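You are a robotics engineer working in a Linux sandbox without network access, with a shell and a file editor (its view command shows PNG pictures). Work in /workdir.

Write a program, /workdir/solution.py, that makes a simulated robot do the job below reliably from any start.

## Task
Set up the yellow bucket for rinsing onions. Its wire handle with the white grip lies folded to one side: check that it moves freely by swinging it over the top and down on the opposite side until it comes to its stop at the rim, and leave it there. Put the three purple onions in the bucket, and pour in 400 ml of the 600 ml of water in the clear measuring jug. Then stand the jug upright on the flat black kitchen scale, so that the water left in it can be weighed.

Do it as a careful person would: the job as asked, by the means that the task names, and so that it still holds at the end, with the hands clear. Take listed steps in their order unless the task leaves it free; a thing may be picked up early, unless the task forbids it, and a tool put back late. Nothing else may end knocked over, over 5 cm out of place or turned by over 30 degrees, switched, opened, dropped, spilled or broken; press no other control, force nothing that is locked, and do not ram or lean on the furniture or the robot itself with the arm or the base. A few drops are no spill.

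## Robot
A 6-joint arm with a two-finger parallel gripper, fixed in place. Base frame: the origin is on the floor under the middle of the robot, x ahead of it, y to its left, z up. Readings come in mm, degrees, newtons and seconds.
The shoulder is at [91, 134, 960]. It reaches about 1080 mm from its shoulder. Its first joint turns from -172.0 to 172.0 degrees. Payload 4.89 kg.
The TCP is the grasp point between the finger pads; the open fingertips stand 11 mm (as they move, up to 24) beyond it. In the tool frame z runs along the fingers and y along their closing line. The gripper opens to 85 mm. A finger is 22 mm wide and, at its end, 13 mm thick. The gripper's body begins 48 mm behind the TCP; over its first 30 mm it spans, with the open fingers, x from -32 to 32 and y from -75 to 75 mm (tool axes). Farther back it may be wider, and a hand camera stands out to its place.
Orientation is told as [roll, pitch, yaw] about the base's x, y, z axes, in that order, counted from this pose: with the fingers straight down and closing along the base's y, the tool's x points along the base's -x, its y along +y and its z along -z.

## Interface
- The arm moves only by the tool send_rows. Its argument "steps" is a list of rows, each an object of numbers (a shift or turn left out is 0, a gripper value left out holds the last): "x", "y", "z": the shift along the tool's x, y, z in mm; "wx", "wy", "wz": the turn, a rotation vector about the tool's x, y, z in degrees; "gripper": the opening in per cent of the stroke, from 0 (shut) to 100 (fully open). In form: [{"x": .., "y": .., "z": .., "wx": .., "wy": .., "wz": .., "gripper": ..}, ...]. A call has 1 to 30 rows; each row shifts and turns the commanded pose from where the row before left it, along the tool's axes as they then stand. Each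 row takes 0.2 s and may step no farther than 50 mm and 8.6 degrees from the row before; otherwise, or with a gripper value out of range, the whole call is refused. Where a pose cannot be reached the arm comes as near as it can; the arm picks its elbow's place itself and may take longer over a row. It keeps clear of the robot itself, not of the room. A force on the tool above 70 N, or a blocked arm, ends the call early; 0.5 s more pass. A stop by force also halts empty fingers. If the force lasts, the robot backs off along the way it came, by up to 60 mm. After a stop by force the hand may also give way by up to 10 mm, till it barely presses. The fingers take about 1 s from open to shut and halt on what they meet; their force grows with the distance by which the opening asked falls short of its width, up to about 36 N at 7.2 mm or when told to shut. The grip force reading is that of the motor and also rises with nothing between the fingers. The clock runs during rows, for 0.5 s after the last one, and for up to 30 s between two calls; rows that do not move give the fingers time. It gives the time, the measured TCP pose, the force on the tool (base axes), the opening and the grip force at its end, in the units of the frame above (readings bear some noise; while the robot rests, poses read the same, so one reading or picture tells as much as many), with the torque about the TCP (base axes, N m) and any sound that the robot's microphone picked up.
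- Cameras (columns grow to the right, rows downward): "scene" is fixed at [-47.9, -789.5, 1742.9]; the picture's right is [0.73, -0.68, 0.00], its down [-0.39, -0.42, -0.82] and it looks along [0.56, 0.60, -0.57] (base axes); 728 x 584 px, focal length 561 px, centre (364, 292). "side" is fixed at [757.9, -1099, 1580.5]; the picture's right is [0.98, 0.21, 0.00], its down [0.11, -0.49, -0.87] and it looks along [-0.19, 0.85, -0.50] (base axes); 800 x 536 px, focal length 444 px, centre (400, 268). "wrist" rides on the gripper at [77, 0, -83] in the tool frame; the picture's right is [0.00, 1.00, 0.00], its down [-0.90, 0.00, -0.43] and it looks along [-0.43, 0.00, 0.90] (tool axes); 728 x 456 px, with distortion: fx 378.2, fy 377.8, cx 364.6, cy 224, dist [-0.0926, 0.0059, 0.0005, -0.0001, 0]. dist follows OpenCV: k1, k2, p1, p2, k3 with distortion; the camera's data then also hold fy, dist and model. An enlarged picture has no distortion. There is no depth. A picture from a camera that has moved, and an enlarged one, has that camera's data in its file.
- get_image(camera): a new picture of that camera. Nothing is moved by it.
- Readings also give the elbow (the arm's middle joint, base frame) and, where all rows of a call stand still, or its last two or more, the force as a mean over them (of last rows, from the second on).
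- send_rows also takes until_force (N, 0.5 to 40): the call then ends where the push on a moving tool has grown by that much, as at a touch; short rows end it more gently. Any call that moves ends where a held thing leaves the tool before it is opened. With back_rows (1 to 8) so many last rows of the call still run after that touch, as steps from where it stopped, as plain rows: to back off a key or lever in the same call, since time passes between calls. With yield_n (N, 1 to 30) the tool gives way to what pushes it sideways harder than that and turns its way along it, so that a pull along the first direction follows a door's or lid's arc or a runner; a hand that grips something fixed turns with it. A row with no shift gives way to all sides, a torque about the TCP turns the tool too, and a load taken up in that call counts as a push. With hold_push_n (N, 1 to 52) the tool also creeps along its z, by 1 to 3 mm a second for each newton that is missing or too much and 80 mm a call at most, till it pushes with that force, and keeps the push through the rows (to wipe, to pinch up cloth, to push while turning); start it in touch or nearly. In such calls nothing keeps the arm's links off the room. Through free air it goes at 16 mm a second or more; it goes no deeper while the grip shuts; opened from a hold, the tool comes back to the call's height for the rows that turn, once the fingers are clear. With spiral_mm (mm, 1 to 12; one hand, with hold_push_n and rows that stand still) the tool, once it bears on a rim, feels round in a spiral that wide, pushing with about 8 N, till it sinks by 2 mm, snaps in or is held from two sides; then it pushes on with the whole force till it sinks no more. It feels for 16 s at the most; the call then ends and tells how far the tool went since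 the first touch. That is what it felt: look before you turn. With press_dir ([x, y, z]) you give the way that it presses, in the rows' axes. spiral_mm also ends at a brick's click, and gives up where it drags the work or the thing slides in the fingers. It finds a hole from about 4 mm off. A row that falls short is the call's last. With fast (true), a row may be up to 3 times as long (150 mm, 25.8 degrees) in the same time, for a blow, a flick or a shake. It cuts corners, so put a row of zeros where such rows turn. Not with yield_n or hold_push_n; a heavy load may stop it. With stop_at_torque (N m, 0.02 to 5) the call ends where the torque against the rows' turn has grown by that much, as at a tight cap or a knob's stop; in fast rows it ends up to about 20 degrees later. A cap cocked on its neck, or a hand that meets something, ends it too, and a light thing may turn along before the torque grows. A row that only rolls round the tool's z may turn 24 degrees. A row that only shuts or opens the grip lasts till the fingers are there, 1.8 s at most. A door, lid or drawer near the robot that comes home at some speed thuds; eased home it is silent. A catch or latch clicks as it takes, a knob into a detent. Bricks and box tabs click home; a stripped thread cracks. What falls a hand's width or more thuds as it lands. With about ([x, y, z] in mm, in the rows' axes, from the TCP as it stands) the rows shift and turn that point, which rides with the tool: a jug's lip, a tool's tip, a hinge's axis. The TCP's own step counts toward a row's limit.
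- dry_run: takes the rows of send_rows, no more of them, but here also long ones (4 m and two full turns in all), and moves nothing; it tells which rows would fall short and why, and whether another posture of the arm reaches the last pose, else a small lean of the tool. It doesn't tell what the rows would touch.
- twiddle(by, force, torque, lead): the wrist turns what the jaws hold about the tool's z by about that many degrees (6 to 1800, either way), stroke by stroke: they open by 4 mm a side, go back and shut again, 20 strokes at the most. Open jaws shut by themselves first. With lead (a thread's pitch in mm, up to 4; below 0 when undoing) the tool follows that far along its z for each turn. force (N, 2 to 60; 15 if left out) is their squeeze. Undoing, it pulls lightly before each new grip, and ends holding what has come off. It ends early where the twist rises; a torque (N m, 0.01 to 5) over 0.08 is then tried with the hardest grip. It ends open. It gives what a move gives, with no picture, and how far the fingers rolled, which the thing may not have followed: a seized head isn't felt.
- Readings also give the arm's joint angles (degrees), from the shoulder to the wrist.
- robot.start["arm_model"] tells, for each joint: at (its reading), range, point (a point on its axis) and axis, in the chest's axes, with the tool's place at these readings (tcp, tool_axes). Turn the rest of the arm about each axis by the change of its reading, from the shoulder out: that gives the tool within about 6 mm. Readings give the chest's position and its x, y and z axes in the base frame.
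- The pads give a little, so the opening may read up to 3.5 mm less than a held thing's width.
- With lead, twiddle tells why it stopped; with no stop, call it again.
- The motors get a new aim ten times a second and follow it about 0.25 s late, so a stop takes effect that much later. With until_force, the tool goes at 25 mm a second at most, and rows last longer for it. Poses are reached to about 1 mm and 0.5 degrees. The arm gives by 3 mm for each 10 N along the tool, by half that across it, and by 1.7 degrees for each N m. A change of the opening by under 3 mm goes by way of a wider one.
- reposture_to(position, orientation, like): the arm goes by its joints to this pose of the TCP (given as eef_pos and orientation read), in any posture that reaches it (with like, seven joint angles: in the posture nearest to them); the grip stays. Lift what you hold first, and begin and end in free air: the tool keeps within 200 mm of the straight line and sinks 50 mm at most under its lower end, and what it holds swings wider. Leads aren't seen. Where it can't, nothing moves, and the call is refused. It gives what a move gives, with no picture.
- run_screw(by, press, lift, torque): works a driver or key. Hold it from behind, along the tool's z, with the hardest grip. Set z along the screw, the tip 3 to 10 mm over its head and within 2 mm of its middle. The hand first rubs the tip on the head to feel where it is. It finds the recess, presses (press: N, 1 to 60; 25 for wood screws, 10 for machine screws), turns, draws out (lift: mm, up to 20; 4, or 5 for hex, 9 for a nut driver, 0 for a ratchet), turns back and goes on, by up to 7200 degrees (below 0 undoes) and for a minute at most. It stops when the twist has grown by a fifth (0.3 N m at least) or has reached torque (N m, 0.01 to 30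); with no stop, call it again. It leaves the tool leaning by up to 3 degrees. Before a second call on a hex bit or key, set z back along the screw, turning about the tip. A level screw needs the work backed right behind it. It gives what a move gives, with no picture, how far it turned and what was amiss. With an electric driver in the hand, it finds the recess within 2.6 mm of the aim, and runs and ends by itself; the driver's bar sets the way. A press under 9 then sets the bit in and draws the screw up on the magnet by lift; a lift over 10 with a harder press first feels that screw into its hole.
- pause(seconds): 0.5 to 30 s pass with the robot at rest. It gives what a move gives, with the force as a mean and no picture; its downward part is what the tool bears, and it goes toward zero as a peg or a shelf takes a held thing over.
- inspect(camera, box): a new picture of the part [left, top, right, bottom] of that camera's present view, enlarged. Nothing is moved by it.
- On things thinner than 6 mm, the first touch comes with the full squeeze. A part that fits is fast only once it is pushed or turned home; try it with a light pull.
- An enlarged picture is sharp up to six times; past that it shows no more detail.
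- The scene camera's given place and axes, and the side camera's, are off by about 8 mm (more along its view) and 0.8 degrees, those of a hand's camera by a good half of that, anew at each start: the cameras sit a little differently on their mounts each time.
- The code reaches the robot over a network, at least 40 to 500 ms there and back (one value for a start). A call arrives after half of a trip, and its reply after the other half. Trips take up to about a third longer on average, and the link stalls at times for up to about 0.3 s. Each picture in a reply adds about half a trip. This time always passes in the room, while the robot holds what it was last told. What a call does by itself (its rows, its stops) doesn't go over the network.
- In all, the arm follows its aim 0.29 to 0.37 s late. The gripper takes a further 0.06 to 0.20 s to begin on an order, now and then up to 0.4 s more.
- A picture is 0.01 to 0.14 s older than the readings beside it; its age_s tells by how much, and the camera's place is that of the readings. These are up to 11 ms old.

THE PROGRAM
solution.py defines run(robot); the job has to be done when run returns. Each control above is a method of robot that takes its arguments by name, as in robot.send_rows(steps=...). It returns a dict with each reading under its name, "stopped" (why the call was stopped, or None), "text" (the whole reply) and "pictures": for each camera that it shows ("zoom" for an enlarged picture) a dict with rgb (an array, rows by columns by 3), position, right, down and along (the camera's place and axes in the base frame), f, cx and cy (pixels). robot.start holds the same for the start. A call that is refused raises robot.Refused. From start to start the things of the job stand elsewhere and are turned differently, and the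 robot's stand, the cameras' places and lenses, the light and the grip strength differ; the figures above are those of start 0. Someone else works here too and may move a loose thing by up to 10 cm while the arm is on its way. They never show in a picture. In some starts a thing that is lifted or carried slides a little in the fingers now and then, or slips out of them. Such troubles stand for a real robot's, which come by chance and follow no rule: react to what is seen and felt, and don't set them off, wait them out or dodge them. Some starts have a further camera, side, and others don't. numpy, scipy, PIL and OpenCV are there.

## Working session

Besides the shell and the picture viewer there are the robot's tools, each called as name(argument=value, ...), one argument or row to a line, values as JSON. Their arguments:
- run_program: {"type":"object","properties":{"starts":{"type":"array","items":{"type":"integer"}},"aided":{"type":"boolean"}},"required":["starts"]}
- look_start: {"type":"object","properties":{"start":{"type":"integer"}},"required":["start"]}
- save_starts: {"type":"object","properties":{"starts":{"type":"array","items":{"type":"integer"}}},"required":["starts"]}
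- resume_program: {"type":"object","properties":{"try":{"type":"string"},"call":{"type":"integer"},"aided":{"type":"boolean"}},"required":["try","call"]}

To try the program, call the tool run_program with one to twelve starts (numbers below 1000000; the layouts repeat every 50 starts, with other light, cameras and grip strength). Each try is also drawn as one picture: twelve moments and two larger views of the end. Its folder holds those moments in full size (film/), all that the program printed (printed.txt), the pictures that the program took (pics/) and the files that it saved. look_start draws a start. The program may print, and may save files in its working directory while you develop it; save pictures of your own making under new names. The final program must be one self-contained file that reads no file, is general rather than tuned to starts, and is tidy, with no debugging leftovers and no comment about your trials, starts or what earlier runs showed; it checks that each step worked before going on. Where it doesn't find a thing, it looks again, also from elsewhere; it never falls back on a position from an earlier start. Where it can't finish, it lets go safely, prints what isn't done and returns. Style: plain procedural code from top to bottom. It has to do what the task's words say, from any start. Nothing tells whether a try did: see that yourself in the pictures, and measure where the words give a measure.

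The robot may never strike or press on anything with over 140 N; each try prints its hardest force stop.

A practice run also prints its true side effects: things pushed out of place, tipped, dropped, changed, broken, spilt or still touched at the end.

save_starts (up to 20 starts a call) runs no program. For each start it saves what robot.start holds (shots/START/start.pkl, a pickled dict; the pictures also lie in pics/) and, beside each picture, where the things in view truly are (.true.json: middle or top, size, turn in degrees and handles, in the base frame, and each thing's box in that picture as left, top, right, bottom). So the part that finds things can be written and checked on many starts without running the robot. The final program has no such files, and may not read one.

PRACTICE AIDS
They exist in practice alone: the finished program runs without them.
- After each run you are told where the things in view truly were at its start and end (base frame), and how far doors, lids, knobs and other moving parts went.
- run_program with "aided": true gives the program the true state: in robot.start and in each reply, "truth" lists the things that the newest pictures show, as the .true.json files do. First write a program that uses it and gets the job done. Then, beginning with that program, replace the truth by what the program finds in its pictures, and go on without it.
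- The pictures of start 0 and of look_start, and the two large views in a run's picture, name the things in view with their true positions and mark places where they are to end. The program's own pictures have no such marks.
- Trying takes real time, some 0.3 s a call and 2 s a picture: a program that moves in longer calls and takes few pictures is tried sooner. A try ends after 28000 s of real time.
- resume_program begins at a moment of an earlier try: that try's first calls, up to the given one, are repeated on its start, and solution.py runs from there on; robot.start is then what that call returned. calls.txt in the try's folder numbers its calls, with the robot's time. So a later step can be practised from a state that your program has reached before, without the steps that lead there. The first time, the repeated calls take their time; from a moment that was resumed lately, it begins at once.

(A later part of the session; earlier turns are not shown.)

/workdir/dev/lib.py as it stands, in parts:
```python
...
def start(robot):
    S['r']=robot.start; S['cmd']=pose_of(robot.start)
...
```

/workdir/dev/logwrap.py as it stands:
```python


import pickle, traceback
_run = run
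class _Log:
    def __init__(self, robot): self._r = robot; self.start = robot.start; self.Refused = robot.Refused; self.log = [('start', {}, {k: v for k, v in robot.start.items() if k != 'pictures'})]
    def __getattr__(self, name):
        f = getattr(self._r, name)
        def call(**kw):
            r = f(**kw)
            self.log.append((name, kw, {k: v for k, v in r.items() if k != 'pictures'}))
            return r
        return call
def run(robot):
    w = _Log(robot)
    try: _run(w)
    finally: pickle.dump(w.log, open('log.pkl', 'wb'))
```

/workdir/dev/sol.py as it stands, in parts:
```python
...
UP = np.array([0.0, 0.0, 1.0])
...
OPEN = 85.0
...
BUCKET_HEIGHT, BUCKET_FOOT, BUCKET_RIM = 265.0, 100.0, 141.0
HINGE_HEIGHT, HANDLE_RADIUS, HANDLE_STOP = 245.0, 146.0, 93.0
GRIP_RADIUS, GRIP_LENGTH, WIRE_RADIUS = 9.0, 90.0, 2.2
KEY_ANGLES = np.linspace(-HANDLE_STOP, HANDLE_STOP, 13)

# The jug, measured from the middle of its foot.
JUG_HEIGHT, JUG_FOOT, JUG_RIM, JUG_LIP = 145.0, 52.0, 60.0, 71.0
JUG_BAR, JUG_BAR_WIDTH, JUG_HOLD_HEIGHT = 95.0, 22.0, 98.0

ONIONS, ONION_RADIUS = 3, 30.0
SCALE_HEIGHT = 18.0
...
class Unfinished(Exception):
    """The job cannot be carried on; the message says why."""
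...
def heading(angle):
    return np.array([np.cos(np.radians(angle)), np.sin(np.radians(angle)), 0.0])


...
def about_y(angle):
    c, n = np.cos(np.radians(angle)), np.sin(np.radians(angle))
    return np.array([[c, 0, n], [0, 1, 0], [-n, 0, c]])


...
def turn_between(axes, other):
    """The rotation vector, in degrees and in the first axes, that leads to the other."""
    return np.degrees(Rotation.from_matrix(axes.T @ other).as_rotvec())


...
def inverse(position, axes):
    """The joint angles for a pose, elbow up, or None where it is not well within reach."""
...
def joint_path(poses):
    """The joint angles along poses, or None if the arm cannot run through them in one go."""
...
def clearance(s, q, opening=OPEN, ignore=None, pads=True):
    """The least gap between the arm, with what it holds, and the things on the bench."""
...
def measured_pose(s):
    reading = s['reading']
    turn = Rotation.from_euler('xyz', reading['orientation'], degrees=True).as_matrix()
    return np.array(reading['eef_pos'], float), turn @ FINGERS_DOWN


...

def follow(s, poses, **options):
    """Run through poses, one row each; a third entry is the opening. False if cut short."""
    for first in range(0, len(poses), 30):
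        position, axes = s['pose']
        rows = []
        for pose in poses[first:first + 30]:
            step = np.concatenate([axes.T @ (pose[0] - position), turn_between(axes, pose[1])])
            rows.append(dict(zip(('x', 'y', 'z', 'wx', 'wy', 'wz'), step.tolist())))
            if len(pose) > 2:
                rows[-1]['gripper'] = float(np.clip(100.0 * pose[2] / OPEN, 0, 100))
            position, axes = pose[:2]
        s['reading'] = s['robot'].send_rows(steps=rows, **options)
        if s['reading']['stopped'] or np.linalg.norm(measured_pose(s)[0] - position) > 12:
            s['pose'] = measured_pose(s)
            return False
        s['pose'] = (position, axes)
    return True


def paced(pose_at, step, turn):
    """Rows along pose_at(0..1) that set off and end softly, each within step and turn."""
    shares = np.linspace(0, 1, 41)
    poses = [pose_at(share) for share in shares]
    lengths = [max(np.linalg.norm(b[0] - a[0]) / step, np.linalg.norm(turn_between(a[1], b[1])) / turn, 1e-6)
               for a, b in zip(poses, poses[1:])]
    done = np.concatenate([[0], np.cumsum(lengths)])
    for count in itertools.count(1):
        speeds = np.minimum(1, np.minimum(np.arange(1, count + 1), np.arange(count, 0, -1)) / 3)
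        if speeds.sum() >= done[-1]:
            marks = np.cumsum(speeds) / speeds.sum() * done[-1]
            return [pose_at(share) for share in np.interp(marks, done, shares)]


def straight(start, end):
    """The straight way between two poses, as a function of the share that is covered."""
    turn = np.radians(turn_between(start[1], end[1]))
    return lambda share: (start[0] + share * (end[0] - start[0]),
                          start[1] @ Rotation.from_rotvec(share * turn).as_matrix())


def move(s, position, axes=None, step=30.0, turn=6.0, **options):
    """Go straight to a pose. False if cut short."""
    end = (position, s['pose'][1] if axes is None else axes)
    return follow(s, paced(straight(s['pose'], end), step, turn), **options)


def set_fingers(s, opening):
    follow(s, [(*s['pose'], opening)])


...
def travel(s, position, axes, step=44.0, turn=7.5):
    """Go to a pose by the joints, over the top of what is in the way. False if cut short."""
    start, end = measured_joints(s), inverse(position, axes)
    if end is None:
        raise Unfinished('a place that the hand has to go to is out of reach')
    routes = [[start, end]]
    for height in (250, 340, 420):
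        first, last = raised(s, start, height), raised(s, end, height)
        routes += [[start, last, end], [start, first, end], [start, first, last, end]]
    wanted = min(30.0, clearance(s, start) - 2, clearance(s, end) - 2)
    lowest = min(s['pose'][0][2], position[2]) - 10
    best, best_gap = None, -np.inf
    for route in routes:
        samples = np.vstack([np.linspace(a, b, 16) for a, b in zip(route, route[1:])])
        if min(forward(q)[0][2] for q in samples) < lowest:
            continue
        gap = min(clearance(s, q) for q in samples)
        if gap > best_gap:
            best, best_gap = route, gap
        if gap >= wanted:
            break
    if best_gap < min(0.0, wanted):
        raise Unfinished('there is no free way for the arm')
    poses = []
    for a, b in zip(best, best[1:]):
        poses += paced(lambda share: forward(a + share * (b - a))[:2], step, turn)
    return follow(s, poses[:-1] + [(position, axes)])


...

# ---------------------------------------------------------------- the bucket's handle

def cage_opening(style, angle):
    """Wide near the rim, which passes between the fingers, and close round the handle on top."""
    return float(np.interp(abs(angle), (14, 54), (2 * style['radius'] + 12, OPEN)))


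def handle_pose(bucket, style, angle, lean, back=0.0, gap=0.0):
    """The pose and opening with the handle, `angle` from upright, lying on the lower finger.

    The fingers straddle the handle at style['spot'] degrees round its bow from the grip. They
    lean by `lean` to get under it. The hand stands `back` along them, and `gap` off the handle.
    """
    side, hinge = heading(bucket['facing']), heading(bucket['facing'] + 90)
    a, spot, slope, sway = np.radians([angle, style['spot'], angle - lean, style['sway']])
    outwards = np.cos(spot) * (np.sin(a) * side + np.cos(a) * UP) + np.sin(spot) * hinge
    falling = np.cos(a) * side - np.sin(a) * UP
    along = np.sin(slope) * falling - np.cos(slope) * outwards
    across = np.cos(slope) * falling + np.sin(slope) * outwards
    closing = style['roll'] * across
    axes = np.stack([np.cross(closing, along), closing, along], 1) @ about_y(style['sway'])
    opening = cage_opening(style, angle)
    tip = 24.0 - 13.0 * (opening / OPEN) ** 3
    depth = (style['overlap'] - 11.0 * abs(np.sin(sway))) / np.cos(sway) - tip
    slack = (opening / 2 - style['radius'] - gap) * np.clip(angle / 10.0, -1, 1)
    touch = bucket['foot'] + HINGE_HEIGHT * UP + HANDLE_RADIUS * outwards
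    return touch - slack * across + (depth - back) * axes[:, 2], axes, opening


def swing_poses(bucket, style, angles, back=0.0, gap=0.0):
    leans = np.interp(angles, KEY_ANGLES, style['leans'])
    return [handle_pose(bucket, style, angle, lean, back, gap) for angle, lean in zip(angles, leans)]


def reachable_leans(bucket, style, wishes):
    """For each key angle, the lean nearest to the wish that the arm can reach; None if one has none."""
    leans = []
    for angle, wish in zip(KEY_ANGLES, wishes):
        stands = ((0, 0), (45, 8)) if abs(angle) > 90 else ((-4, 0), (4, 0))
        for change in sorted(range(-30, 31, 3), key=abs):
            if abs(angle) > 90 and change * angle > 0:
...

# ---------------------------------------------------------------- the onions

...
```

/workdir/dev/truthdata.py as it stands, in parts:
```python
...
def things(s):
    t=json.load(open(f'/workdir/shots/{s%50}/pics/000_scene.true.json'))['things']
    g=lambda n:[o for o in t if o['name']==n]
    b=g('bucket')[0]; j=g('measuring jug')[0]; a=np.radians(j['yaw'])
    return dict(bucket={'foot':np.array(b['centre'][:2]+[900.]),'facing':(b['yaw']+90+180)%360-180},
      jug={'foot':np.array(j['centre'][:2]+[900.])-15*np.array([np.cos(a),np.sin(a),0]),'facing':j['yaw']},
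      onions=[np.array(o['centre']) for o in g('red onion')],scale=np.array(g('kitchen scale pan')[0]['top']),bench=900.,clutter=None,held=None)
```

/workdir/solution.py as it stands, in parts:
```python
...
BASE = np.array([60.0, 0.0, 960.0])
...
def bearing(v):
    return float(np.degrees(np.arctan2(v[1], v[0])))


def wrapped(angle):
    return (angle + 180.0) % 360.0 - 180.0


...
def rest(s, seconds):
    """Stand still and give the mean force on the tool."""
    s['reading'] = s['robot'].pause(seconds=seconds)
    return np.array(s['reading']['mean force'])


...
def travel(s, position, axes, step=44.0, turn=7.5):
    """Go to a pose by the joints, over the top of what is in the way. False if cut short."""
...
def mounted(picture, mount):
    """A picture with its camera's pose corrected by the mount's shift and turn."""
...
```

View /workdir/m.png

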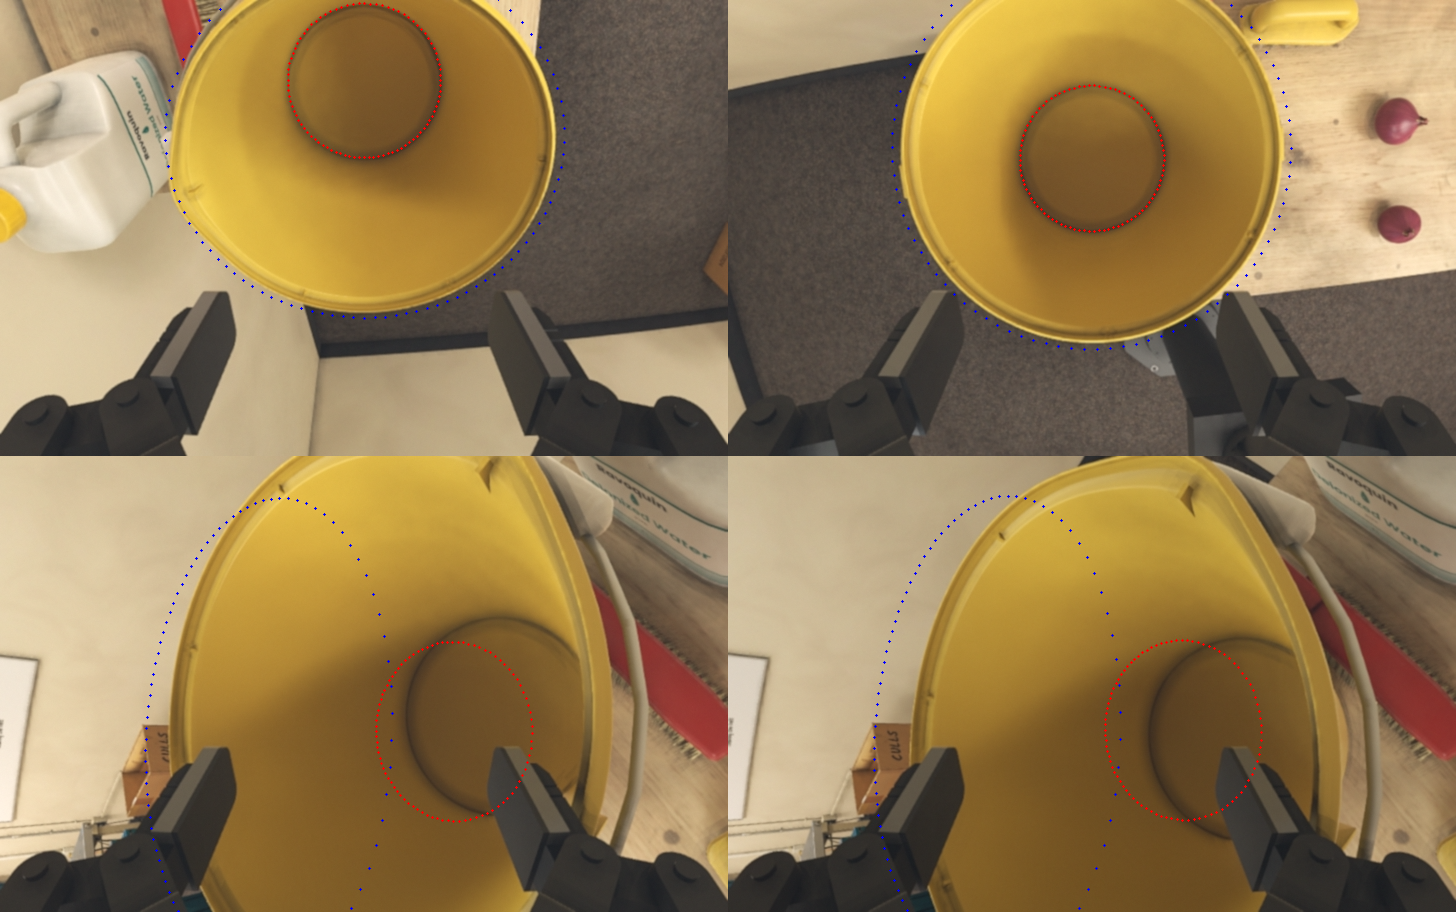

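```bash
cd /workdir; python3 - <<'E'
import re
p='src/10_head.py'; t=open(p).read()
t=t.replace('''HINGE_HEIGHT, HANDLE_RADIUS, HANDLE_STOP = 245.0, 146.0, 93.0
GRIP_RADIUS, GRIP_LENGTH, WIRE_RADIUS = 9.0, 90.0, 2.2
KEY_ANGLES = np.linspace(-HANDLE_STOP, HANDLE_STOP, 13)
''','''HINGE_HEIGHT, HANDLE_RADIUS, HANDLE_STOP = 245.0, 146.0, 93.0
GRIP_RADIUS, GRIP_LENGTH = 9.0, 90.0

# The way of the finger that carries the handle: its angle from upright, and how far it stands off.
HALF_SWING = np.array([(56, 26), (78, 20), (104, 20), (104, 0), (92, 0), (78, 0), (62, 0),
                       (45, 0), (28, 0), (12, 0)], float)
SWING = np.vstack([HALF_SWING, [0, 0], HALF_SWING[::-1] * [-1, 1]])
TOP = len(HALF_SWING)
''')
open(p,'w').write(t)

p='src/20_arm.py'; t=open(p).read()
a=t.index('def follow'); b=t.index('def paced')
t=t[:a]+'''def follow(s, poses, **options):
    """Run through poses, one row each; a third entry is the opening. False if cut short."""
    position, axes = measured_pose(s)
    for first in range(0, len(poses), 30):
        rows = []
        for pose in poses[first:first + 30]:
            step = np.concatenate([axes.T @ (pose[0] - position), turn_between(axes, pose[1])])
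            rows.append(dict(zip(('x', 'y', 'z', 'wx', 'wy', 'wz'), step.tolist())))
            if len(pose) > 2:
                rows[-1]['gripper'] = float(np.clip(100.0 * pose[2] / OPEN, 0, 100))
            position, axes = pose[:2]
        s['reading'] = s['robot'].send_rows(steps=rows, **options)
        if s['reading']['stopped'] or np.linalg.norm(measured_pose(s)[0] - position) > 12:
            return False
    return True


'''+t[b:]
t=t.replace('''    end = (position, s['pose'][1] if axes is None else axes)
    return follow(s, paced(straight(s['pose'], end), step, turn), **options)
''','''    start = measured_pose(s)
    end = (position, start[1] if axes is None else axes)
    return follow(s, paced(straight(start, end), step, turn), **options)
''')
t=t.replace("follow(s, [(*s['pose'], opening)])","follow(s, [(*measured_pose(s), opening)])")
t=t.replace("lowest = min(s['pose'][0][2], position[2]) - 10","lowest = min(measured_pose(s)[0][2], position[2]) - 10")
t=t.replace("samples = np.vstack([np.linspace(a, b, 16) for a, b in zip(route, route[1:])])","samples = np.vstack([np.linspace(a, b, 4 + int(np.abs(b - a) @ [1, 1, 0.7, 0.4, 0.4, 0.2]))\n                             for a, b in zip(route, route[1:])])")
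open(p,'w').write(t)

open('src/50_steps.py','w').write('''

# ---------------------------------------------------------------- the bucket's handle

def handle_pose(bucket, style, angle, out, lean):
    """The pose and opening that bring the lower finger's tip to `angle` from upright.

    The fingers straddle the handle style['spot'] degrees round its bow from the grip, and lean
    by `lean` to get under it. Beside the rim they are wide open, and the tip runs plumb, `out`
    farther from the bucket's axis than style['radii']. Higher up they close round the handle.
    """
    side, hinge = heading(bucket['facing']), heading(bucket['facing'] + 90)
    a, spot, slope = np.radians([angle, style['spot'], angle - lean])
    outwards = np.cos(spot) * (np.sin(a) * side + np.cos(a) * UP) + np.sin(spot) * hinge
    falling = np.cos(a) * side - np.sin(a) * UP
    along = np.sin(slope) * falling - np.cos(slope) * outwards
    closing = style['roll'] * (np.cos(slope) * falling + np.sin(slope) * outwards)
    axes = np.stack([np.cross(closing, along), closing, along], 1) @ about_y(style['sway'])
    level = outwards * [1, 1, 0]
    spread = max(np.linalg.norm(level), 0.1)
    radius = style['radii'][int(angle < 0)]
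    reach = np.interp(radius * outwards[2], (26, 72), (radius / spread, HANDLE_RADIUS - 22))
    tip = bucket['foot'] + HINGE_HEIGHT * UP + reach * outwards + out * level / spread
    opening = float(np.interp(abs(angle), (14, 54), (style['cage'], OPEN)))
    corner = [-11.0 * np.sign(style['sway']), style['roll'] * opening / 2 * np.clip(angle / 12, -1, 1),
              24.0 - 13.0 * (opening / OPEN) ** 3]
    return tip - axes @ corner, axes, opening


def swing_pose(bucket, style, station):
    """The pose at a station of SWING, or between two."""
    columns = (SWING[:, 0], SWING[:, 1], style['leans'])
    return handle_pose(bucket, style, *(np.interp(station, range(len(SWING)), c) for c in columns))


def reachable_leans(bucket, style):
    """For each station, the lean nearest to the wish that the arm can reach; None if one has none."""
    leans = []
    for angle, out in SWING:
        wish = style['wish'] * np.clip(angle / 75, -1, 1)
        for change in sorted(range(-45, 46, 3), key=abs):
            poses = [handle_pose(bucket, style, angle, out + more, wish + change) for more in (-3, 3)]
            if joint_path(poses) is not None:
                leans.append(wish + change)
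                break
        else:
            return None
    return np.array(leans)


def plan_swing(s):
    """How to carry the handle: by the grip, or by the wire where the hand cannot get under the grip.

    A finger that leans too little pushes the light bucket away instead of lifting the handle.
    """
    bucket, best = s['bucket'], None
    by_grip = {'radii': (145, 145), 'cage': 32, 'wish': 30, 'least': 21}
    by_wire = {'radii': (135, 141), 'cage': 18, 'wish': 44, 'least': 32}
    for spot in (0, 30, -30, 38, -38, 46, -46, 54, -54):
        if best is not None and best[0] < abs(spot):
            break
        for roll, sway in itertools.product((1, -1), (0, 12, -12, 24, -24, 36, -36, 46, -46)):
            style = dict(by_wire if spot else by_grip, spot=spot, roll=roll, sway=sway)
            leans = style['leans'] = reachable_leans(bucket, style)
            if leans is None or leans[3:6].min() < style['least'] or leans[-6:-3].max() > 0:
                continue
            poses = [swing_pose(bucket, style, station) for station in np.arange(0, 2 * TOP + 0.1, 0.5)]
            path = joint_path(poses)
            if path is None:
                continue
            gap = min(clearance(s, q, pose[2], pads=False) for q, pose in zip(path, poses))
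            miss = np.abs(leans - style['wish'] * np.clip(SWING[:, 0] / 75, -1, 1))
            cost = abs(spot) + miss[3:6].max() + 0.5 * miss[-6:-3].max() + miss.mean() + 0.4 * abs(sway)
            cost += np.abs(path[:, 5]).max() / 40 + 10 * max(0.0, 3 - gap)
            if best is None or cost < best[0]:
                best = (cost, style)
    if best is None:
        raise Unfinished("the bucket's handle is out of reach")
    return best[1]


def swing_along(s, style, first, last, step, **options):
    """Go from one station of the swing to another. False if cut short."""
    def pose_at(share):
        return swing_pose(s['bucket'], style, first + share * (last - first))
    return (move(s, *pose_at(0)[:2], step=step, **options)
            and follow(s, paced(pose_at, step, 4.0), **options))
''')
p='src/60_steps.py'; t=open(p).read()
b=t.index('# ---------------------------------------------------------------- the onions')
open(p,'w').write('\n\n'+t[b:])
E
cat src/*.py > dev/sol.py; python3 - <<'E'
import sys,time; sys.path.insert(0,'/workdir/dev')
import numpy as np,sol,truthdata
for st in range(50):
    s=truthdata.things(st); t=time.time()
    try: style=sol.plan_swing(s)
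    except sol.Unfinished as e: print(st,e); continue
    q=sol.inverse(*sol.swing_pose(s['bucket'],style,0)[:2]); q2=sol.inverse(*sol.swing_pose(s['bucket'],style,20)[:2])
    if style['spot'] or abs(style['sway'])>12 or np.abs(style['leans'][[3,17]]).min()<28: print(st,s['bucket']['foot'][:2],round(s['bucket']['facing']),style['spot'],style['sway'],style['leans'][[0,1,2,3,4,5,6,14,15,16,17,18,19,20]].round(),round(sol.clearance(s,q)),round(sol.clearance(s,q2)),'%.1fs'%(time.time()-t))
E
```

```text
0 [619. 173.] 0 0 36 [ 19.  21.  27.  30.  30.  24.  25. -25. -30. -30. -30. -30. -30. -22.] 45 44 1.2s
2 [638. 203.] -25 0 -24 [ 22.  27.  30.  30.  30.  30.  25. -25. -30. -30. -30. -30. -30. -22.] 44 44 2.1s
8 [603.  66.] 1 0 0 [ 16.  15.  24.  27.  24.  21.  22. -25. -30. -30. -30. -30. -30. -22.] 42 42 1.4s
12 [582. 268.] 27 30 36 [ 33.  38.  44.  44.  44.  44.  36. -36. -44. -44. -44. -44. -44. -33.] 36 35 11.5s
14 [621. 208.] 0 0 36 [ 19.  21.  27.  30.  27.  24.  25. -25. -30. -30. -30. -30. -30. -22.] 45 44 1.5s
15 [581. 271.] -2 0 -24 [ 22.  21.  30.  30.  30.  27.  25. -25. -30. -30. -30. -30. -30. -22.] 44 44 1.3s
16 [588. 202.] -9 0 -24 [ 22.  27.  30.  30.  30.  30.  25. -25. -30. -30. -30. -30. -30. -22.] 44 44 1.3s
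23 [627. 269.] 66 0 -24 [ 22.  27.  30.  30.  30.  30.  25. -25. -30. -30. -30. -30. -30. -22.] 44 44 1.4s
30 [596. 278.] -174 0 24 [ 22.  30.  30.  30.  30.  30.  25. -19. -18. -21. -27. -21. -15. -16.] 44 44 2.2s
31 [654. 195.] 4 -30 36 [ 33.  41.  44.  44.  44.  44.  36. -36. -44. -44. -44. -44. -44. -33.] 36 35 13.1s
35 [632. 209.] -13 0 36 [ 22.  27.  30.  30.  30.  30.  25. -25. -30. -30. -30. -30. -30. -22.] 44 44 1.9s
36 [580. 280.] 22 -30 36 [ 33.  38.  44.  44.  44.  41.  36. -36. -44. -44. -44. -44. -44. -33.] 36 35 12.1s
38 [644. 151.] -175 0 24 [ 22.  30.  30.  30.  30.  30.  25. -13. -12. -18. -21. -18.  -9. -10.] 44 45 19.2s
39 [691. 217.] -111 0 -24 [ 22.  30.  30.  30.  30.  30.  25. -25. -30. -30. -30. -30. -27. -22.] 44 44 1.9s
41 [639. 126.] -175 0 12 [ 22.  30.  30.  30.  30.  30.  25. -13. -12. -15. -21. -18.  -9. -10.] 43 44 11.6s
43 [537. 278.] 15 0 36 [ 22.  24.  30.  30.  30.  30.  25. -25. -30. -30. -30. -30. -30. -22.] 44 44 1.2s
44 [651. 253.] 19 -54 24 [ 33.  44.  44.  44.  44.  44.  36. -36. -44. -44. -44. -44. -44. -33.] 22 24 13.5s
46 [669. 274.] 0 -30 36 [ 33.  44.  44.  44.  44.  44.  36. -36. -44. -44. -44. -44. -44. -33.] 36 35 13.2s
47 [624. 268.] -173 0 36 [ 22.  30.  30.  30.  30.  30.  25. -19. -18. -21. -27. -21. -15. -13.] 44 46 5.2s
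48 [600. 117.] -179 0 0 [ 22.  30.  30.  30.  30.  30.  25. -19. -18. -24. -27. -24. -15. -16.] 42 42 1.0s
49 [596. 184.] 0 0 36 [ 22.  24.  30.  30.  30.  30.  25. -25. -30. -30. -30. -30. -30. -22.] 44 44 0.7s
```

```bash
cd /workdir; cat > dev/aided3.py <<'E'
def T(r,n): return [o for o in r['truth'] if o['name']==n]
def run(robot):
    r=robot.start
    s={'robot':robot,'reading':r,'held':None,'clutter':None,'mount':np.zeros(6),'bench':900.}
    s['lens']=mounted(r['pictures']['wrist'],s['mount']); s['lens']['axes']=measured_pose(s)[1].T@s['lens']['axes']
    r=robot.get_image(camera='scene'); j=T(r,'measuring jug')[0]
    s['jug']={'foot':np.array(j['centre'][:2]+[900.])-15*heading(j['yaw']),'facing':j['yaw']}
    s['onions']=[np.array(o['centre']) for o in T(r,'red onion')]
    out=[]
    def update(r,tag):
        b=T(r,'bucket')[0]; old=s.get('bucket')
        s['bucket']={'foot':np.array(b['centre'][:2]+[900.]),'facing':wrapped(b['yaw']+90)}
        if old:
            d=s['bucket']['foot']-old['foot']; h=T(r,'bucket handle')
            out.append(f"{tag}: {d@heading(old['facing']):.0f},{d@heading(old['facing']+90):.0f},{wrapped(s['bucket']['facing']-old['facing']):.0f} h{h[0]['now'] if h else None}")
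            return np.linalg.norm(d)
    def check(tag): rest(s,.5); return update(robot.get_image(camera='wrist'),tag)
    update(r,'')
    for _ in range(3):
        style=plan_swing(s)
        travel(s,*swing_pose(s['bucket'],style,0)[:2])
        if check('entry')<4: break
    ok=[swing_along(s,style,0,2,10,until_force=4)]
    check('low')
    ok+=[swing_along(s,style,2,3,4),swing_along(s,style,3,6,5)]
    check('up')
    ok+=[swing_along(s,style,6,TOP,10)]
    check('top')
    ok+=[swing_along(s,style,TOP,14,10),swing_along(s,style,14,17,5,until_force=4)]
    check('down')
    ok+=[swing_along(s,style,17,18,4),swing_along(s,style,18,20,10)]
    check('end')
    print(style['spot'],style['sway'],ok,' | '.join(out))
E
cat src/*.py dev/aided3.py dev/logwrap.py > solution.py
```

```text
(no output)
```

run_program(
  starts=[44,46,0,41,36],
  aided=true,
)

```text
start 44: the program ran to its end; ended at 69 s after 30 calls; force stops 0; side effects: none; picture: runs/017_start44/film.png
truly, at the start (base frame, mm): bucket handle middle [776.0, 297.0, 1138.0], turned to -93.0 degrees (shut 93.0, open -93.0); red onion middle [573.0, -120.0, 932.0], turned -125.0 degrees; bucket middle [651.0, 253.0, 1032.0], turned -71.0 degrees; red onion middle [780.0, -232.0, 931.0], turned -167.0 degrees; red onion middle [878.0, -334.0, 926.0], turned -7.0 degrees; measuring jug middle [548.0, -285.0, 972.0], turned 88.0 degrees; kitchen scale pan top [662.0, -550.0, 918.0], turned -90.0 degrees
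truly, at the end (base frame, mm): bucket handle middle [500.0, 231.0, 1138.0], turned to 93.0 degrees (shut 93.0, open -93.0); red onion middle [573.0, -120.0, 932.0], turned -125.0 degrees; bucket middle [630.0, 258.0, 1032.0], turned -78.0 degrees; red onion middle [780.0, -232.0, 931.0], turned -167.0 degrees; red onion middle [878.0, -334.0, 926.0], turned -7.0 degrees; measuring jug middle [548.0, -285.0, 972.0], turned 88.0 degrees; kitchen scale pan top [662.0, -550.0, 918.0], turned -90.0 degrees; scrubbing brush middle [874.0, -17.0, 942.0], turned -90.0 degrees; hand brush middle [909.0, 250.0, 939.0], turned -90.0 degrees
truly, parts that move: bucket handle turns from 93 (shut) to -93 (open) degrees: -93 at the start, -93 to 93 on the way, 93 at the end; spray bottle trigger turns from 0 (shut) to 20 (open) degrees: -0 at the start, -0 to -0 on the way, -0 at the end; left packing bench drawer slides from 0 (shut) to 415 (open) mm: 0 at the start, 0 to 0 on the way, 0 at the end
-54 24 [True, True, True, True, True, True, True, True] entry: 0,0,0 h-93.0 | low: 0,0,0 h-93.0 | up: -2,2,0 h-59.7 | top: -20,8,-9 h-25.3 | down: 3,2,2 h93.0 | end: 0,0,0 h93.0

start 46: the program ran to its end; ended at 60 s after 30 calls; force stops 0; side effects: none; picture: runs/017_start46/film.png
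truly, at the start (base frame, mm): bucket handle middle [802.0, 273.0, 1138.0], turned to -93.0 degrees (shut 93.0, open -93.0); red onion middle [685.0, -155.0, 932.0], turned -119.0 degrees; bucket middle [669.0, 274.0, 1032.0], turned -90.0 degrees; red onion middle [537.0, -163.0, 931.0], turned -74.0 degrees; red onion middle [928.0, -164.0, 926.0], turned -13.0 degrees; measuring jug middle [632.0, -375.0, 972.0], turned -11.0 degrees; kitchen scale pan top [612.0, -550.0, 918.0], turned -90.0 degrees
truly, at the end (base frame, mm): bucket handle middle [522.0, 287.0, 1138.0], turned to 93.0 degrees (shut 93.0, open -93.0); red onion middle [685.0, -155.0, 932.0], turned -119.0 degrees; bucket middle [655.0, 280.0, 1032.0], turned -93.0 degrees; red onion middle [537.0, -163.0, 931.0], turned -74.0 degrees; red onion middle [928.0, -164.0, 926.0], turned -13.0 degrees; measuring jug middle [632.0, -375.0, 972.0], turned -11.0 degrees; kitchen scale pan top [612.0, -550.0, 918.0], turned -90.0 degrees; hand brush middle [859.0, 250.0, 939.0], turned -90.0 degrees; lid middle [994.0, 270.0, 1160.0], turned -90.0 degrees
truly, parts that move: bucket handle turns from 93 (shut) to -93 (open) degrees: -93 at the start, -93 to 93 on the way, 93 at the end; spray bottle trigger turns from 0 (shut) to 20 (open) degrees: -0 at the start, -0 to -0 on the way, -0 at the end
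-30 36 [True, True, True, True, True, True, True, True] entry: 0,0,0 h-93.0 | low: 0,0,0 h-93.0 | up: -7,2,-2 h-61.7 | top: -10,4,-2 h-8.6 | down: 3,0,1 h93.0 | end: 0,0,0 h93.0

start 0: the program ran to its end; ended at 70 s after 30 calls; force stops 0; side effects: bucket was pushed out of place; picture: runs/017_start0/film.png
truly, at the start (base frame, mm): bucket handle middle [752.0, 172.0, 1138.0], turned to -93.0 degrees (shut 93.0, open -93.0); red onion middle [769.0, -133.0, 932.0], turned -38.0 degrees; bucket middle [619.0, 173.0, 1032.0], turned -90.0 degrees; red onion middle [775.0, -32.0, 931.0], turned 8.0 degrees; red onion middle [851.0, -309.0, 926.0], turned 114.0 degrees; measuring jug middle [583.0, -273.0, 972.0], turned 48.0 degrees; kitchen scale pan top [662.0, -600.0, 918.0], turned -90.0 degrees
truly, at the end (base frame, mm): bucket handle middle [646.0, 169.0, 1138.0], turned to -93.0 degrees (shut 93.0, open -93.0); red onion middle [769.0, -133.0, 932.0], turned -38.0 degrees; bucket middle [513.0, 170.0, 1032.0], turned -91.0 degrees; red onion middle [775.0, -32.0, 931.0], turned 8.0 degrees; red onion middle [851.0, -309.0, 926.0], turned 114.0 degrees; measuring jug middle [583.0, -273.0, 972.0], turned 48.0 degrees; kitchen scale pan top [662.0, -600.0, 918.0], turned -90.0 degrees
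truly, parts that move: bucket handle turns from 93 (shut) to -93 (open) degrees: -93 at the start, -93 to -35 on the way, -93 at the end; left packing bench drawer slides from 0 (shut) to 415 (open) mm: 0 at the start, 0 to 0 on the way, 0 at the end
0 36 [True, True, True, True, True, True, True, True] entry: 0,0,0 h-93.0 | low: 0,0,0 h-93.0 | up: -25,-0,-1 h-63.5 | top: -73,-2,0 h-35.0 | down: -8,-2,0 h-93.0 | end: 0,0,0 h-93.0

start 41: the program ran to its end; ended at 53 s after 26 calls; force stops 0; side effects: bucket was pushed out of place; picture: runs/017_start41/film.png
truly, at the start (base frame, mm): bucket handle middle [507.0, 115.0, 1138.0], turned to -93.0 degrees (shut 93.0, open -93.0); red onion middle [572.0, -129.0, 932.0], turned -55.0 degrees; bucket middle [639.0, 126.0, 1032.0], turned 95.0 degrees; red onion middle [702.0, -106.0, 931.0], turned -58.0 degrees; red onion middle [801.0, -295.0, 926.0], turned 12.0 degrees; measuring jug middle [647.0, -335.0, 972.0], turned 51.0 degrees; kitchen scale pan top [662.0, -550.0, 918.0], turned -90.0 degrees
truly, at the end (base frame, mm): bucket handle middle [664.0, 44.0, 1138.0], turned to -93.0 degrees (shut 93.0, open -93.0); red onion middle [572.0, -129.0, 932.0], turned -55.0 degrees; bucket middle [796.0, 50.0, 1032.0], turned 92.0 degrees; red onion middle [702.0, -106.0, 931.0], turned -58.0 degrees; red onion middle [801.0, -295.0, 926.0], turned 12.0 degrees; measuring jug middle [647.0, -335.0, 972.0], turned 51.0 degrees; kitchen scale pan top [662.0, -550.0, 918.0], turned -90.0 degrees; lid middle [1044.0, 270.0, 1160.0], turned -90.0 degrees; spray bottle trigger middle [1054.0, -133.0, 1125.0], turned to -0.0 degrees (shut 0.0, open 20.0); scrubbing brush middle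 [911.0, -27.0, 942.0], turned -114.0 degrees; hand brush middle [909.0, 250.0, 939.0], turned -90.0 degrees; capped water jug middle [1044.0, 270.0, 1034.0], turned -90.0 degrees; spray bottle middle [1054.0, -170.0, 1035.0], turned -90.0 degrees
truly, parts that move: bucket handle turns from 93 (shut) to -93 (open) degrees: -93 at the start, -93 to -93 on the way, -93 at the end; left packing bench drawer slides from 0 (shut) to 415 (open) mm: 0 at the start, 0 to 0 on the way, 0 at the end; spray bottle trigger turns from 0 (shut) to 20 (open) degrees: -0 at the start, -0 to -0 on the way, -0 at the end
0 12 [True, True, True, False, False, False, False, False] entry: 0,0,0 h-93.0 | low: -77,62,-8 h-93.0 | up: -76,17,5 h-93.0 | top: 0,0,0 h-93.0 | down: 0,0,0 h-93.0 | end: 0,0,0 h-93.0

start 36: the program ran to its end; ended at 67 s after 30 calls; force stops 0; side effects: none; picture: runs/017_start36/film.png
truly, at the start (base frame, mm): bucket handle middle [703.0, 330.0, 1138.0], turned to -93.0 degrees (shut 93.0, open -93.0); red onion middle [480.0, -31.0, 932.0], turned -62.0 degrees; bucket middle [580.0, 280.0, 1032.0], turned -68.0 degrees; red onion middle [738.0, -42.0, 931.0], turned -169.0 degrees; red onion middle [808.0, -256.0, 926.0], turned -111.0 degrees; measuring jug middle [659.0, -230.0, 972.0], turned 123.0 degrees; kitchen scale pan top [612.0, -500.0, 918.0], turned -90.0 degrees
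truly, at the end (base frame, mm): bucket handle middle [444.0, 234.0, 1138.0], turned to 93.0 degrees (shut 93.0, open -93.0); red onion middle [480.0, -31.0, 932.0], turned -62.0 degrees; bucket middle [568.0, 282.0, 1032.0], turned -69.0 degrees; red onion middle [738.0, -42.0, 931.0], turned -169.0 degrees; red onion middle [808.0, -256.0, 926.0], turned -111.0 degrees; measuring jug middle [659.0, -230.0, 972.0], turned 123.0 degrees; kitchen scale pan top [612.0, -500.0, 918.0], turned -90.0 degrees
truly, parts that move: bucket handle turns from 93 (shut) to -93 (open) degrees: -93 at the start, -93 to 93 on the way, 93 at the end; left packing bench drawer slides from 0 (shut) to 415 (open) mm: 0 at the start, 0 to 0 on the way, 0 at the end
-30 36 [True, True, True, True, True, True, True, True] entry: 0,0,0 h-93.0 | low: 0,0,0 h-93.0 | up: -5,3,0 h-61.0 | top: -7,3,-2 h-7.0 | down: 2,0,1 h93.0 | end: 0,0,0 h93.0
```

```bash
cd /workdir; python3 - <<'E'
p='src/50_steps.py'; t=open(p).read()
t=t.replace('''    radius = style['radii'][int(angle < 0)]
    reach = np.interp(radius * outwards[2], (26, 72), (radius / spread, HANDLE_RADIUS - 22))
''','''    radius = style['radii'][int(angle < 0)]
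    reach = min(radius / spread, radius + 2)
    reach += (HANDLE_RADIUS - 19 - reach) * np.interp(angle, (-72, -40, 8, 38), (0, 1, 1, 0))
''')
open(p,'w').write(t)
t=open('dev/aided3.py').read()
t=t.replace('''        if check('entry')<4: break
    ok=[swing_along(s,style,0,2,10,until_force=4)]
    check('low')
''','''        if check('entry')>4: continue
        ok=[swing_along(s,style,0,2,10,until_force=4)]
        if check('low')<4: break
        move(s,measured_pose(s)[0]+60*UP-30*heading(bearing(measured_pose(s)[0]-BASE))*0)
''').replace("return update(robot.get_image(camera='wrist'),tag)","return update(robot.get_image(camera='wrist'),tag)")
t=t.replace("""    ok+=[swing_along(s,style,2,3,4),swing_along(s,style,3,6,5)]
    check('up')
    ok+=[swing_along(s,style,6,TOP,10)]
""","""    ok+=[swing_along(s,style,2,3,4),swing_along(s,style,3,6,5)]
    b=s['bucket']; check('up'); s['bucket']=b
    ok+=[swing_along(s,style,6,TOP,8)]
""")
open('dev/aided3.py','w').write(t)
E
cat src/*.py dev/aided3.py dev/logwrap.py > solution.py
```

```text
(no output)
```

run_program(
  starts=[44,46,0,41,7],
  aided=true,
)

```text
start 44: the program ran to its end; ended at 78 s after 30 calls; force stops 0; side effects: bucket was pushed out of place; picture: runs/018_start44/film.png
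truly, at the start (base frame, mm): bucket handle middle [776.0, 297.0, 1138.0], turned to -93.0 degrees (shut 93.0, open -93.0); red onion middle [573.0, -120.0, 932.0], turned -125.0 degrees; bucket middle [651.0, 253.0, 1032.0], turned -71.0 degrees; red onion middle [780.0, -232.0, 931.0], turned -167.0 degrees; red onion middle [878.0, -334.0, 926.0], turned -7.0 degrees; measuring jug middle [548.0, -285.0, 972.0], turned 88.0 degrees; kitchen scale pan top [662.0, -550.0, 918.0], turned -90.0 degrees
truly, at the end (base frame, mm): bucket handle middle [720.0, 251.0, 1138.0], turned to -93.0 degrees (shut 93.0, open -93.0); red onion middle [573.0, -120.0, 932.0], turned -125.0 degrees; bucket middle [588.0, 268.0, 1032.0], turned -97.0 degrees; red onion middle [780.0, -232.0, 931.0], turned -167.0 degrees; red onion middle [878.0, -334.0, 926.0], turned -7.0 degrees; measuring jug middle [548.0, -285.0, 972.0], turned 88.0 degrees; kitchen scale pan top [662.0, -550.0, 918.0], turned -90.0 degrees
truly, parts that move: bucket handle turns from 93 (shut) to -93 (open) degrees: -93 at the start, -93 to -33.2 on the way, -93 at the end; spray bottle trigger turns from 0 (shut) to 20 (open) degrees: -0 at the start, -0 to -0 on the way, -0 at the end; left packing bench drawer slides from 0 (shut) to 415 (open) mm: 0 at the start, 0 to 0 on the way, 0 at the end
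-54 24 [True, True, True, True, True, True, True, True] entry: 0,0,0 h-93.0 | low: 0,0,0 h-93.0 | up: -3,2,-1 h-60.0 | top: -26,11,-12 h-33.2 | down: -33,17,-14 h-93.0 | end: 0,0,0 h-93.0

start 46: the program ran to its end; ended at 72 s after 30 calls; force stops 0; side effects: none; picture: runs/018_start46/film.png
truly, at the start (base frame, mm): bucket handle middle [802.0, 273.0, 1138.0], turned to -93.0 degrees (shut 93.0, open -93.0); red onion middle [685.0, -155.0, 932.0], turned -119.0 degrees; bucket middle [669.0, 274.0, 1032.0], turned -90.0 degrees; red onion middle [537.0, -163.0, 931.0], turned -74.0 degrees; red onion middle [928.0, -164.0, 926.0], turned -13.0 degrees; measuring jug middle [632.0, -375.0, 972.0], turned -11.0 degrees; kitchen scale pan top [612.0, -550.0, 918.0], turned -90.0 degrees
truly, at the end (base frame, mm): bucket handle middle [534.0, 279.0, 1138.0], turned to 93.0 degrees (shut 93.0, open -93.0); red onion middle [685.0, -155.0, 932.0], turned -119.0 degrees; bucket middle [666.0, 278.0, 1032.0], turned -90.0 degrees; red onion middle [537.0, -163.0, 931.0], turned -74.0 degrees; red onion middle [928.0, -164.0, 926.0], turned -13.0 degrees; measuring jug middle [632.0, -375.0, 972.0], turned -11.0 degrees; kitchen scale pan top [612.0, -550.0, 918.0], turned -90.0 degrees; hand brush middle [859.0, 250.0, 939.0], turned -90.0 degrees; lid middle [994.0, 270.0, 1160.0], turned -90.0 degrees; scrubbing brush middle [824.0, -17.0, 942.0], turned -90.0 degrees
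truly, parts that move: bucket handle turns from 93 (shut) to -93 (open) degrees: -93 at the start, -93 to 93 on the way, 93 at the end; spray bottle trigger turns from 0 (shut) to 20 (open) degrees: -0 at the start, -0 to -0 on the way, -0 at the end; left packing bench drawer slides from 0 (shut) to 415 (open) mm: 0 at the start, 0 to 0 on the way, 0 at the end
-38 24 [True, True, True, True, True, True, True, True] entry: 0,0,0 h-93.0 | low: 0,0,0 h-93.0 | up: -3,2,-1 h-61.2 | top: -6,3,-2 h-7.5 | down: 3,1,2 h93.0 | end: 0,0,0 h93.0

start 0: the program ran to its end; ended at 71 s after 30 calls; force stops 0; side effects: bucket was pushed out of place; picture: runs/018_start0/film.png
truly, at the start (base frame, mm): bucket handle middle [752.0, 172.0, 1138.0], turned to -93.0 degrees (shut 93.0, open -93.0); red onion middle [769.0, -133.0, 932.0], turned -38.0 degrees; bucket middle [619.0, 173.0, 1032.0], turned -90.0 degrees; red onion middle [775.0, -32.0, 931.0], turned 8.0 degrees; red onion middle [851.0, -309.0, 926.0], turned 114.0 degrees; measuring jug middle [583.0, -273.0, 972.0], turned 48.0 degrees; kitchen scale pan top [662.0, -600.0, 918.0], turned -90.0 degrees
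truly, at the end (base frame, mm): bucket handle middle [653.0, 172.0, 1138.0], turned to -93.0 degrees (shut 93.0, open -93.0); red onion middle [769.0, -133.0, 932.0], turned -38.0 degrees; bucket middle [520.0, 174.0, 1032.0], turned -91.0 degrees; red onion middle [775.0, -32.0, 931.0], turned 8.0 degrees; red onion middle [851.0, -309.0, 926.0], turned 114.0 degrees; measuring jug middle [583.0, -273.0, 972.0], turned 48.0 degrees; kitchen scale pan top [662.0, -600.0, 918.0], turned -90.0 degrees
truly, parts that move: bucket handle turns from 93 (shut) to -93 (open) degrees: -93 at the start, -93 to -35.9 on the way, -93 at the end; left packing bench drawer slides from 0 (shut) to 415 (open) mm: 0 at the start, 0 to 0 on the way, 0 at the end
0 36 [True, True, True, True, True, False, True, True] entry: 0,0,0 h-93.0 | low: 0,0,0 h-93.0 | up: -4,-0,0 h-58.9 | top: -70,-0,0 h-35.9 | down: -28,-0,-1 h-93.0 | end: -1,1,0 h-93.0

start 41: the program ran to its end; ended at 71 s after 30 calls; force stops 0; side effects: none; picture: runs/018_start41/film.png
truly, at the start (base frame, mm): bucket handle middle [507.0, 115.0, 1138.0], turned to -93.0 degrees (shut 93.0, open -93.0); red onion middle [572.0, -129.0, 932.0], turned -55.0 degrees; bucket middle [639.0, 126.0, 1032.0], turned 95.0 degrees; red onion middle [702.0, -106.0, 931.0], turned -58.0 degrees; red onion middle [801.0, -295.0, 926.0], turned 12.0 degrees; measuring jug middle [647.0, -335.0, 972.0], turned 51.0 degrees; kitchen scale pan top [662.0, -550.0, 918.0], turned -90.0 degrees
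truly, at the end (base frame, mm): bucket handle middle [771.0, 143.0, 1138.0], turned to 93.0 degrees (shut 93.0, open -93.0); red onion middle [572.0, -129.0, 932.0], turned -55.0 degrees; bucket middle [639.0, 133.0, 1032.0], turned 94.0 degrees; red onion middle [702.0, -106.0, 931.0], turned -58.0 degrees; red onion middle [801.0, -295.0, 926.0], turned 12.0 degrees; measuring jug middle [647.0, -335.0, 972.0], turned 51.0 degrees; kitchen scale pan top [662.0, -550.0, 918.0], turned -90.0 degrees; scrubbing brush middle [874.0, -17.0, 942.0], turned -90.0 degrees; hand brush middle [909.0, 250.0, 939.0], turned -90.0 degrees; lid middle [1044.0, 270.0, 1160.0], turned -90.0 degrees; spray bottle trigger middle [1054.0, -133.0, 1125.0], turned to -0.0 degrees (shut 0.0, open 20.0); capped water jug middle [1044.0, 270.0, 1034.0], turned -90.0 degrees
truly, parts that move: bucket handle turns from 93 (shut) to -93 (open) degrees: -93 at the start, -93 to 93 on the way, 93 at the end; left packing bench drawer slides from 0 (shut) to 415 (open) mm: 0 at the start, 0 to 0 on the way, 0 at the end; spray bottle trigger turns from 0 (shut) to 20 (open) degrees: -0 at the start, -0 to -0 on the way, -0 at the end
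30 24 [True, True, True, True, True, False, True, True] entry: 0,0,0 h-93.0 | low: 0,0,0 h-93.0 | up: -5,-3,0 h-61.0 | top: -10,-4,2 h-7.5 | down: 1,-0,-1 h58.5 | end: 9,-3,-2 h93.0

start 7: the program ran to its end; ended at 50 s after 27 calls; force stops 0; side effects: bucket was pushed out of place; picture: runs/018_start7/film.png
truly, at the start (base frame, mm): bucket handle middle [680.0, 37.0, 1138.0], turned to -93.0 degrees (shut 93.0, open -93.0); red onion middle [568.0, -21.0, 932.0], turned -1.0 degrees; bucket middle [680.0, 170.0, 1032.0], turned -180.0 degrees; red onion middle [712.0, -23.0, 931.0], turned 126.0 degrees; red onion middle [850.0, -150.0, 926.0], turned -76.0 degrees; measuring jug middle [624.0, -269.0, 972.0], turned 87.0 degrees; kitchen scale pan top [662.0, -550.0, 918.0], turned -90.0 degrees
truly, at the end (base frame, mm): bucket handle middle [679.0, 180.0, 1138.0], turned to -93.0 degrees (shut 93.0, open -93.0); red onion middle [568.0, -21.0, 932.0], turned -1.0 degrees; bucket middle [683.0, 313.0, 1032.0], turned 178.0 degrees; red onion middle [712.0, -23.0, 931.0], turned 126.0 degrees; red onion middle [850.0, -150.0, 926.0], turned -76.0 degrees; measuring jug middle [624.0, -269.0, 972.0], turned 87.0 degrees; kitchen scale pan top [662.0, -550.0, 918.0], turned -90.0 degrees; hand brush middle [909.0, 250.0, 939.0], turned -90.0 degrees; lid middle [1044.0, 270.0, 1160.0], turned -90.0 degrees; capped water jug middle [1044.0, 270.0, 1034.0], turned -90.0 degrees
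truly, parts that move: bucket handle turns from 93 (shut) to -93 (open) degrees: -93 at the start, -93 to -33 on the way, -93 at the end; spray bottle trigger turns from 0 (shut) to 20 (open) degrees: -0 at the start, -0 to -0 on the way, -0 at the end; left packing bench drawer slides from 0 (shut) to 415 (open) mm: 0 at the start, 0 to 0 on the way, 0 at the end
0 0 [True, True, True, True, False, False, False, False] entry: 0,0,0 h-93.0 | low: 0,0,0 h-93.0 | up: -3,0,0 h-59.4 | top: -70,1,-1 h-33.1 | down: -73,1,-1 h-93.0 | end: 0,0,0 h-93.0
```

```bash
cd /workdir; python3 - <<'E'
p='src/50_steps.py'; t=open(p).read()
t=t.replace("np.interp(angle, (-72, -40, 8, 38), (0, 1, 1, 0))","np.interp(angle, *style['closing'])")
t=t.replace("wish = style['wish'] * np.clip(angle / 75, -1, 1)","wish = wished_lean(style, angle)")
t=t.replace("style['wish'] * np.clip(SWING[:, 0] / 75, -1, 1)","wished_lean(style, SWING[:, 0])")
t=t.replace('''def reachable_leans''','''def wished_lean(style, angle):
    return style['wish'] * np.interp(angle, (-75, -12, 20), (-1, 0, 1))


def reachable_leans''')
t=t.replace("'least': 21}","'least': 21, 'closing': ((-72, -40, 5, 25, 52), (0, 1, 1, 0.4, 0))}").replace("'least': 32}","'least': 32, 'closing': ((-72, -40, 8, 35), (0, 1, 1, 0))}")
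open(p,'w').write(t)
E
cat > dev/aided4.py <<'E'
def T(r,n): return [o for o in r['truth'] if o['name']==n]
def run(robot):
    r=robot.start
    s={'robot':robot,'reading':r,'held':None,'clutter':None,'mount':np.zeros(6),'bench':900.,'jug':None,'onions':[]}
    def get():
        r=robot.get_image(camera='scene'); b=T(r,'bucket')[0]
        return {'foot':np.array(b['centre'][:2]+[900.]),'facing':wrapped(b['yaw']+90)},T(r,'bucket handle')[0]['now']
    grip={'radii':(145,145),'cage':32,'wish':30,'spot':0,'closing':((-72,-40,5,25,52),(0,1,1,.4,0))}
    wire={'radii':(135,141),'cage':18,'wish':44,'spot':30,'closing':((-72,-40,8,35),(0,1,1,0))}
    for name,base,dz in (('wire',wire,0),('wire',wire,-3),('wire30',dict(wire,wish=30),-3),('wire48',dict(wire,spot=48),-3),('grip',grip,0),('gripLate',dict(grip,closing=((-72,-40,0,14),(0,1,1,0))),0),('grip44',dict(grip,wish=44),-3),('grip',grip,-3)):
        b,h=get(); s['bucket']={'foot':b['foot']+dz*UP,'facing':b['facing']}
        best=None
        for sg,roll,sway in itertools.product((1,-1),(1,-1),(0,12,-12,24,-24)):
            st=dict(base,spot=base['spot']*sg,roll=roll,sway=sway); st['leans']=reachable_leans(s['bucket'],st)
            if st['leans'] is None or joint_path([swing_pose(s['bucket'],st,k) for k in range(12)]) is None: continue
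            c=np.abs(st['leans']-wished_lean(st,SWING[:,0]))[:11].sum()+abs(sway)/4+10*max(0,3-min(clearance(s,inverse(*swing_pose(s['bucket'],st,k)[:2]),pads=False) for k in range(6)))
            if best is None or c<best[0]: best=(c,st)
        st=best[1]
        travel(s,*swing_pose(s['bucket'],st,0)[:2]); swing_along(s,st,0,2,15); swing_along(s,st,2,3,4); swing_along(s,st,3,6,5)
        o=[]
        for k0,k1 in ((6,6),(6,8),(8,9.7)):
            if k1>k0: swing_along(s,st,k0,k1,8)
            c,h=get(); d=c['foot']-b['foot']; o.append(f"{-d@heading(b['facing']):.0f},{d@heading(b['facing']+90):.0f},{wrapped(c['facing']-b['facing']):.0f} h{h}")
        print(name,dz,st['spot'],st['sway'],round(best[0]),' | '.join(o))
        s['bucket']=c; swing_along(s,st,9.7,5.5,10); swing_along(s,st,1,0,10)
E
cat src/*.py dev/aided4.py dev/logwrap.py > solution.py
```

```text
(no output)
```

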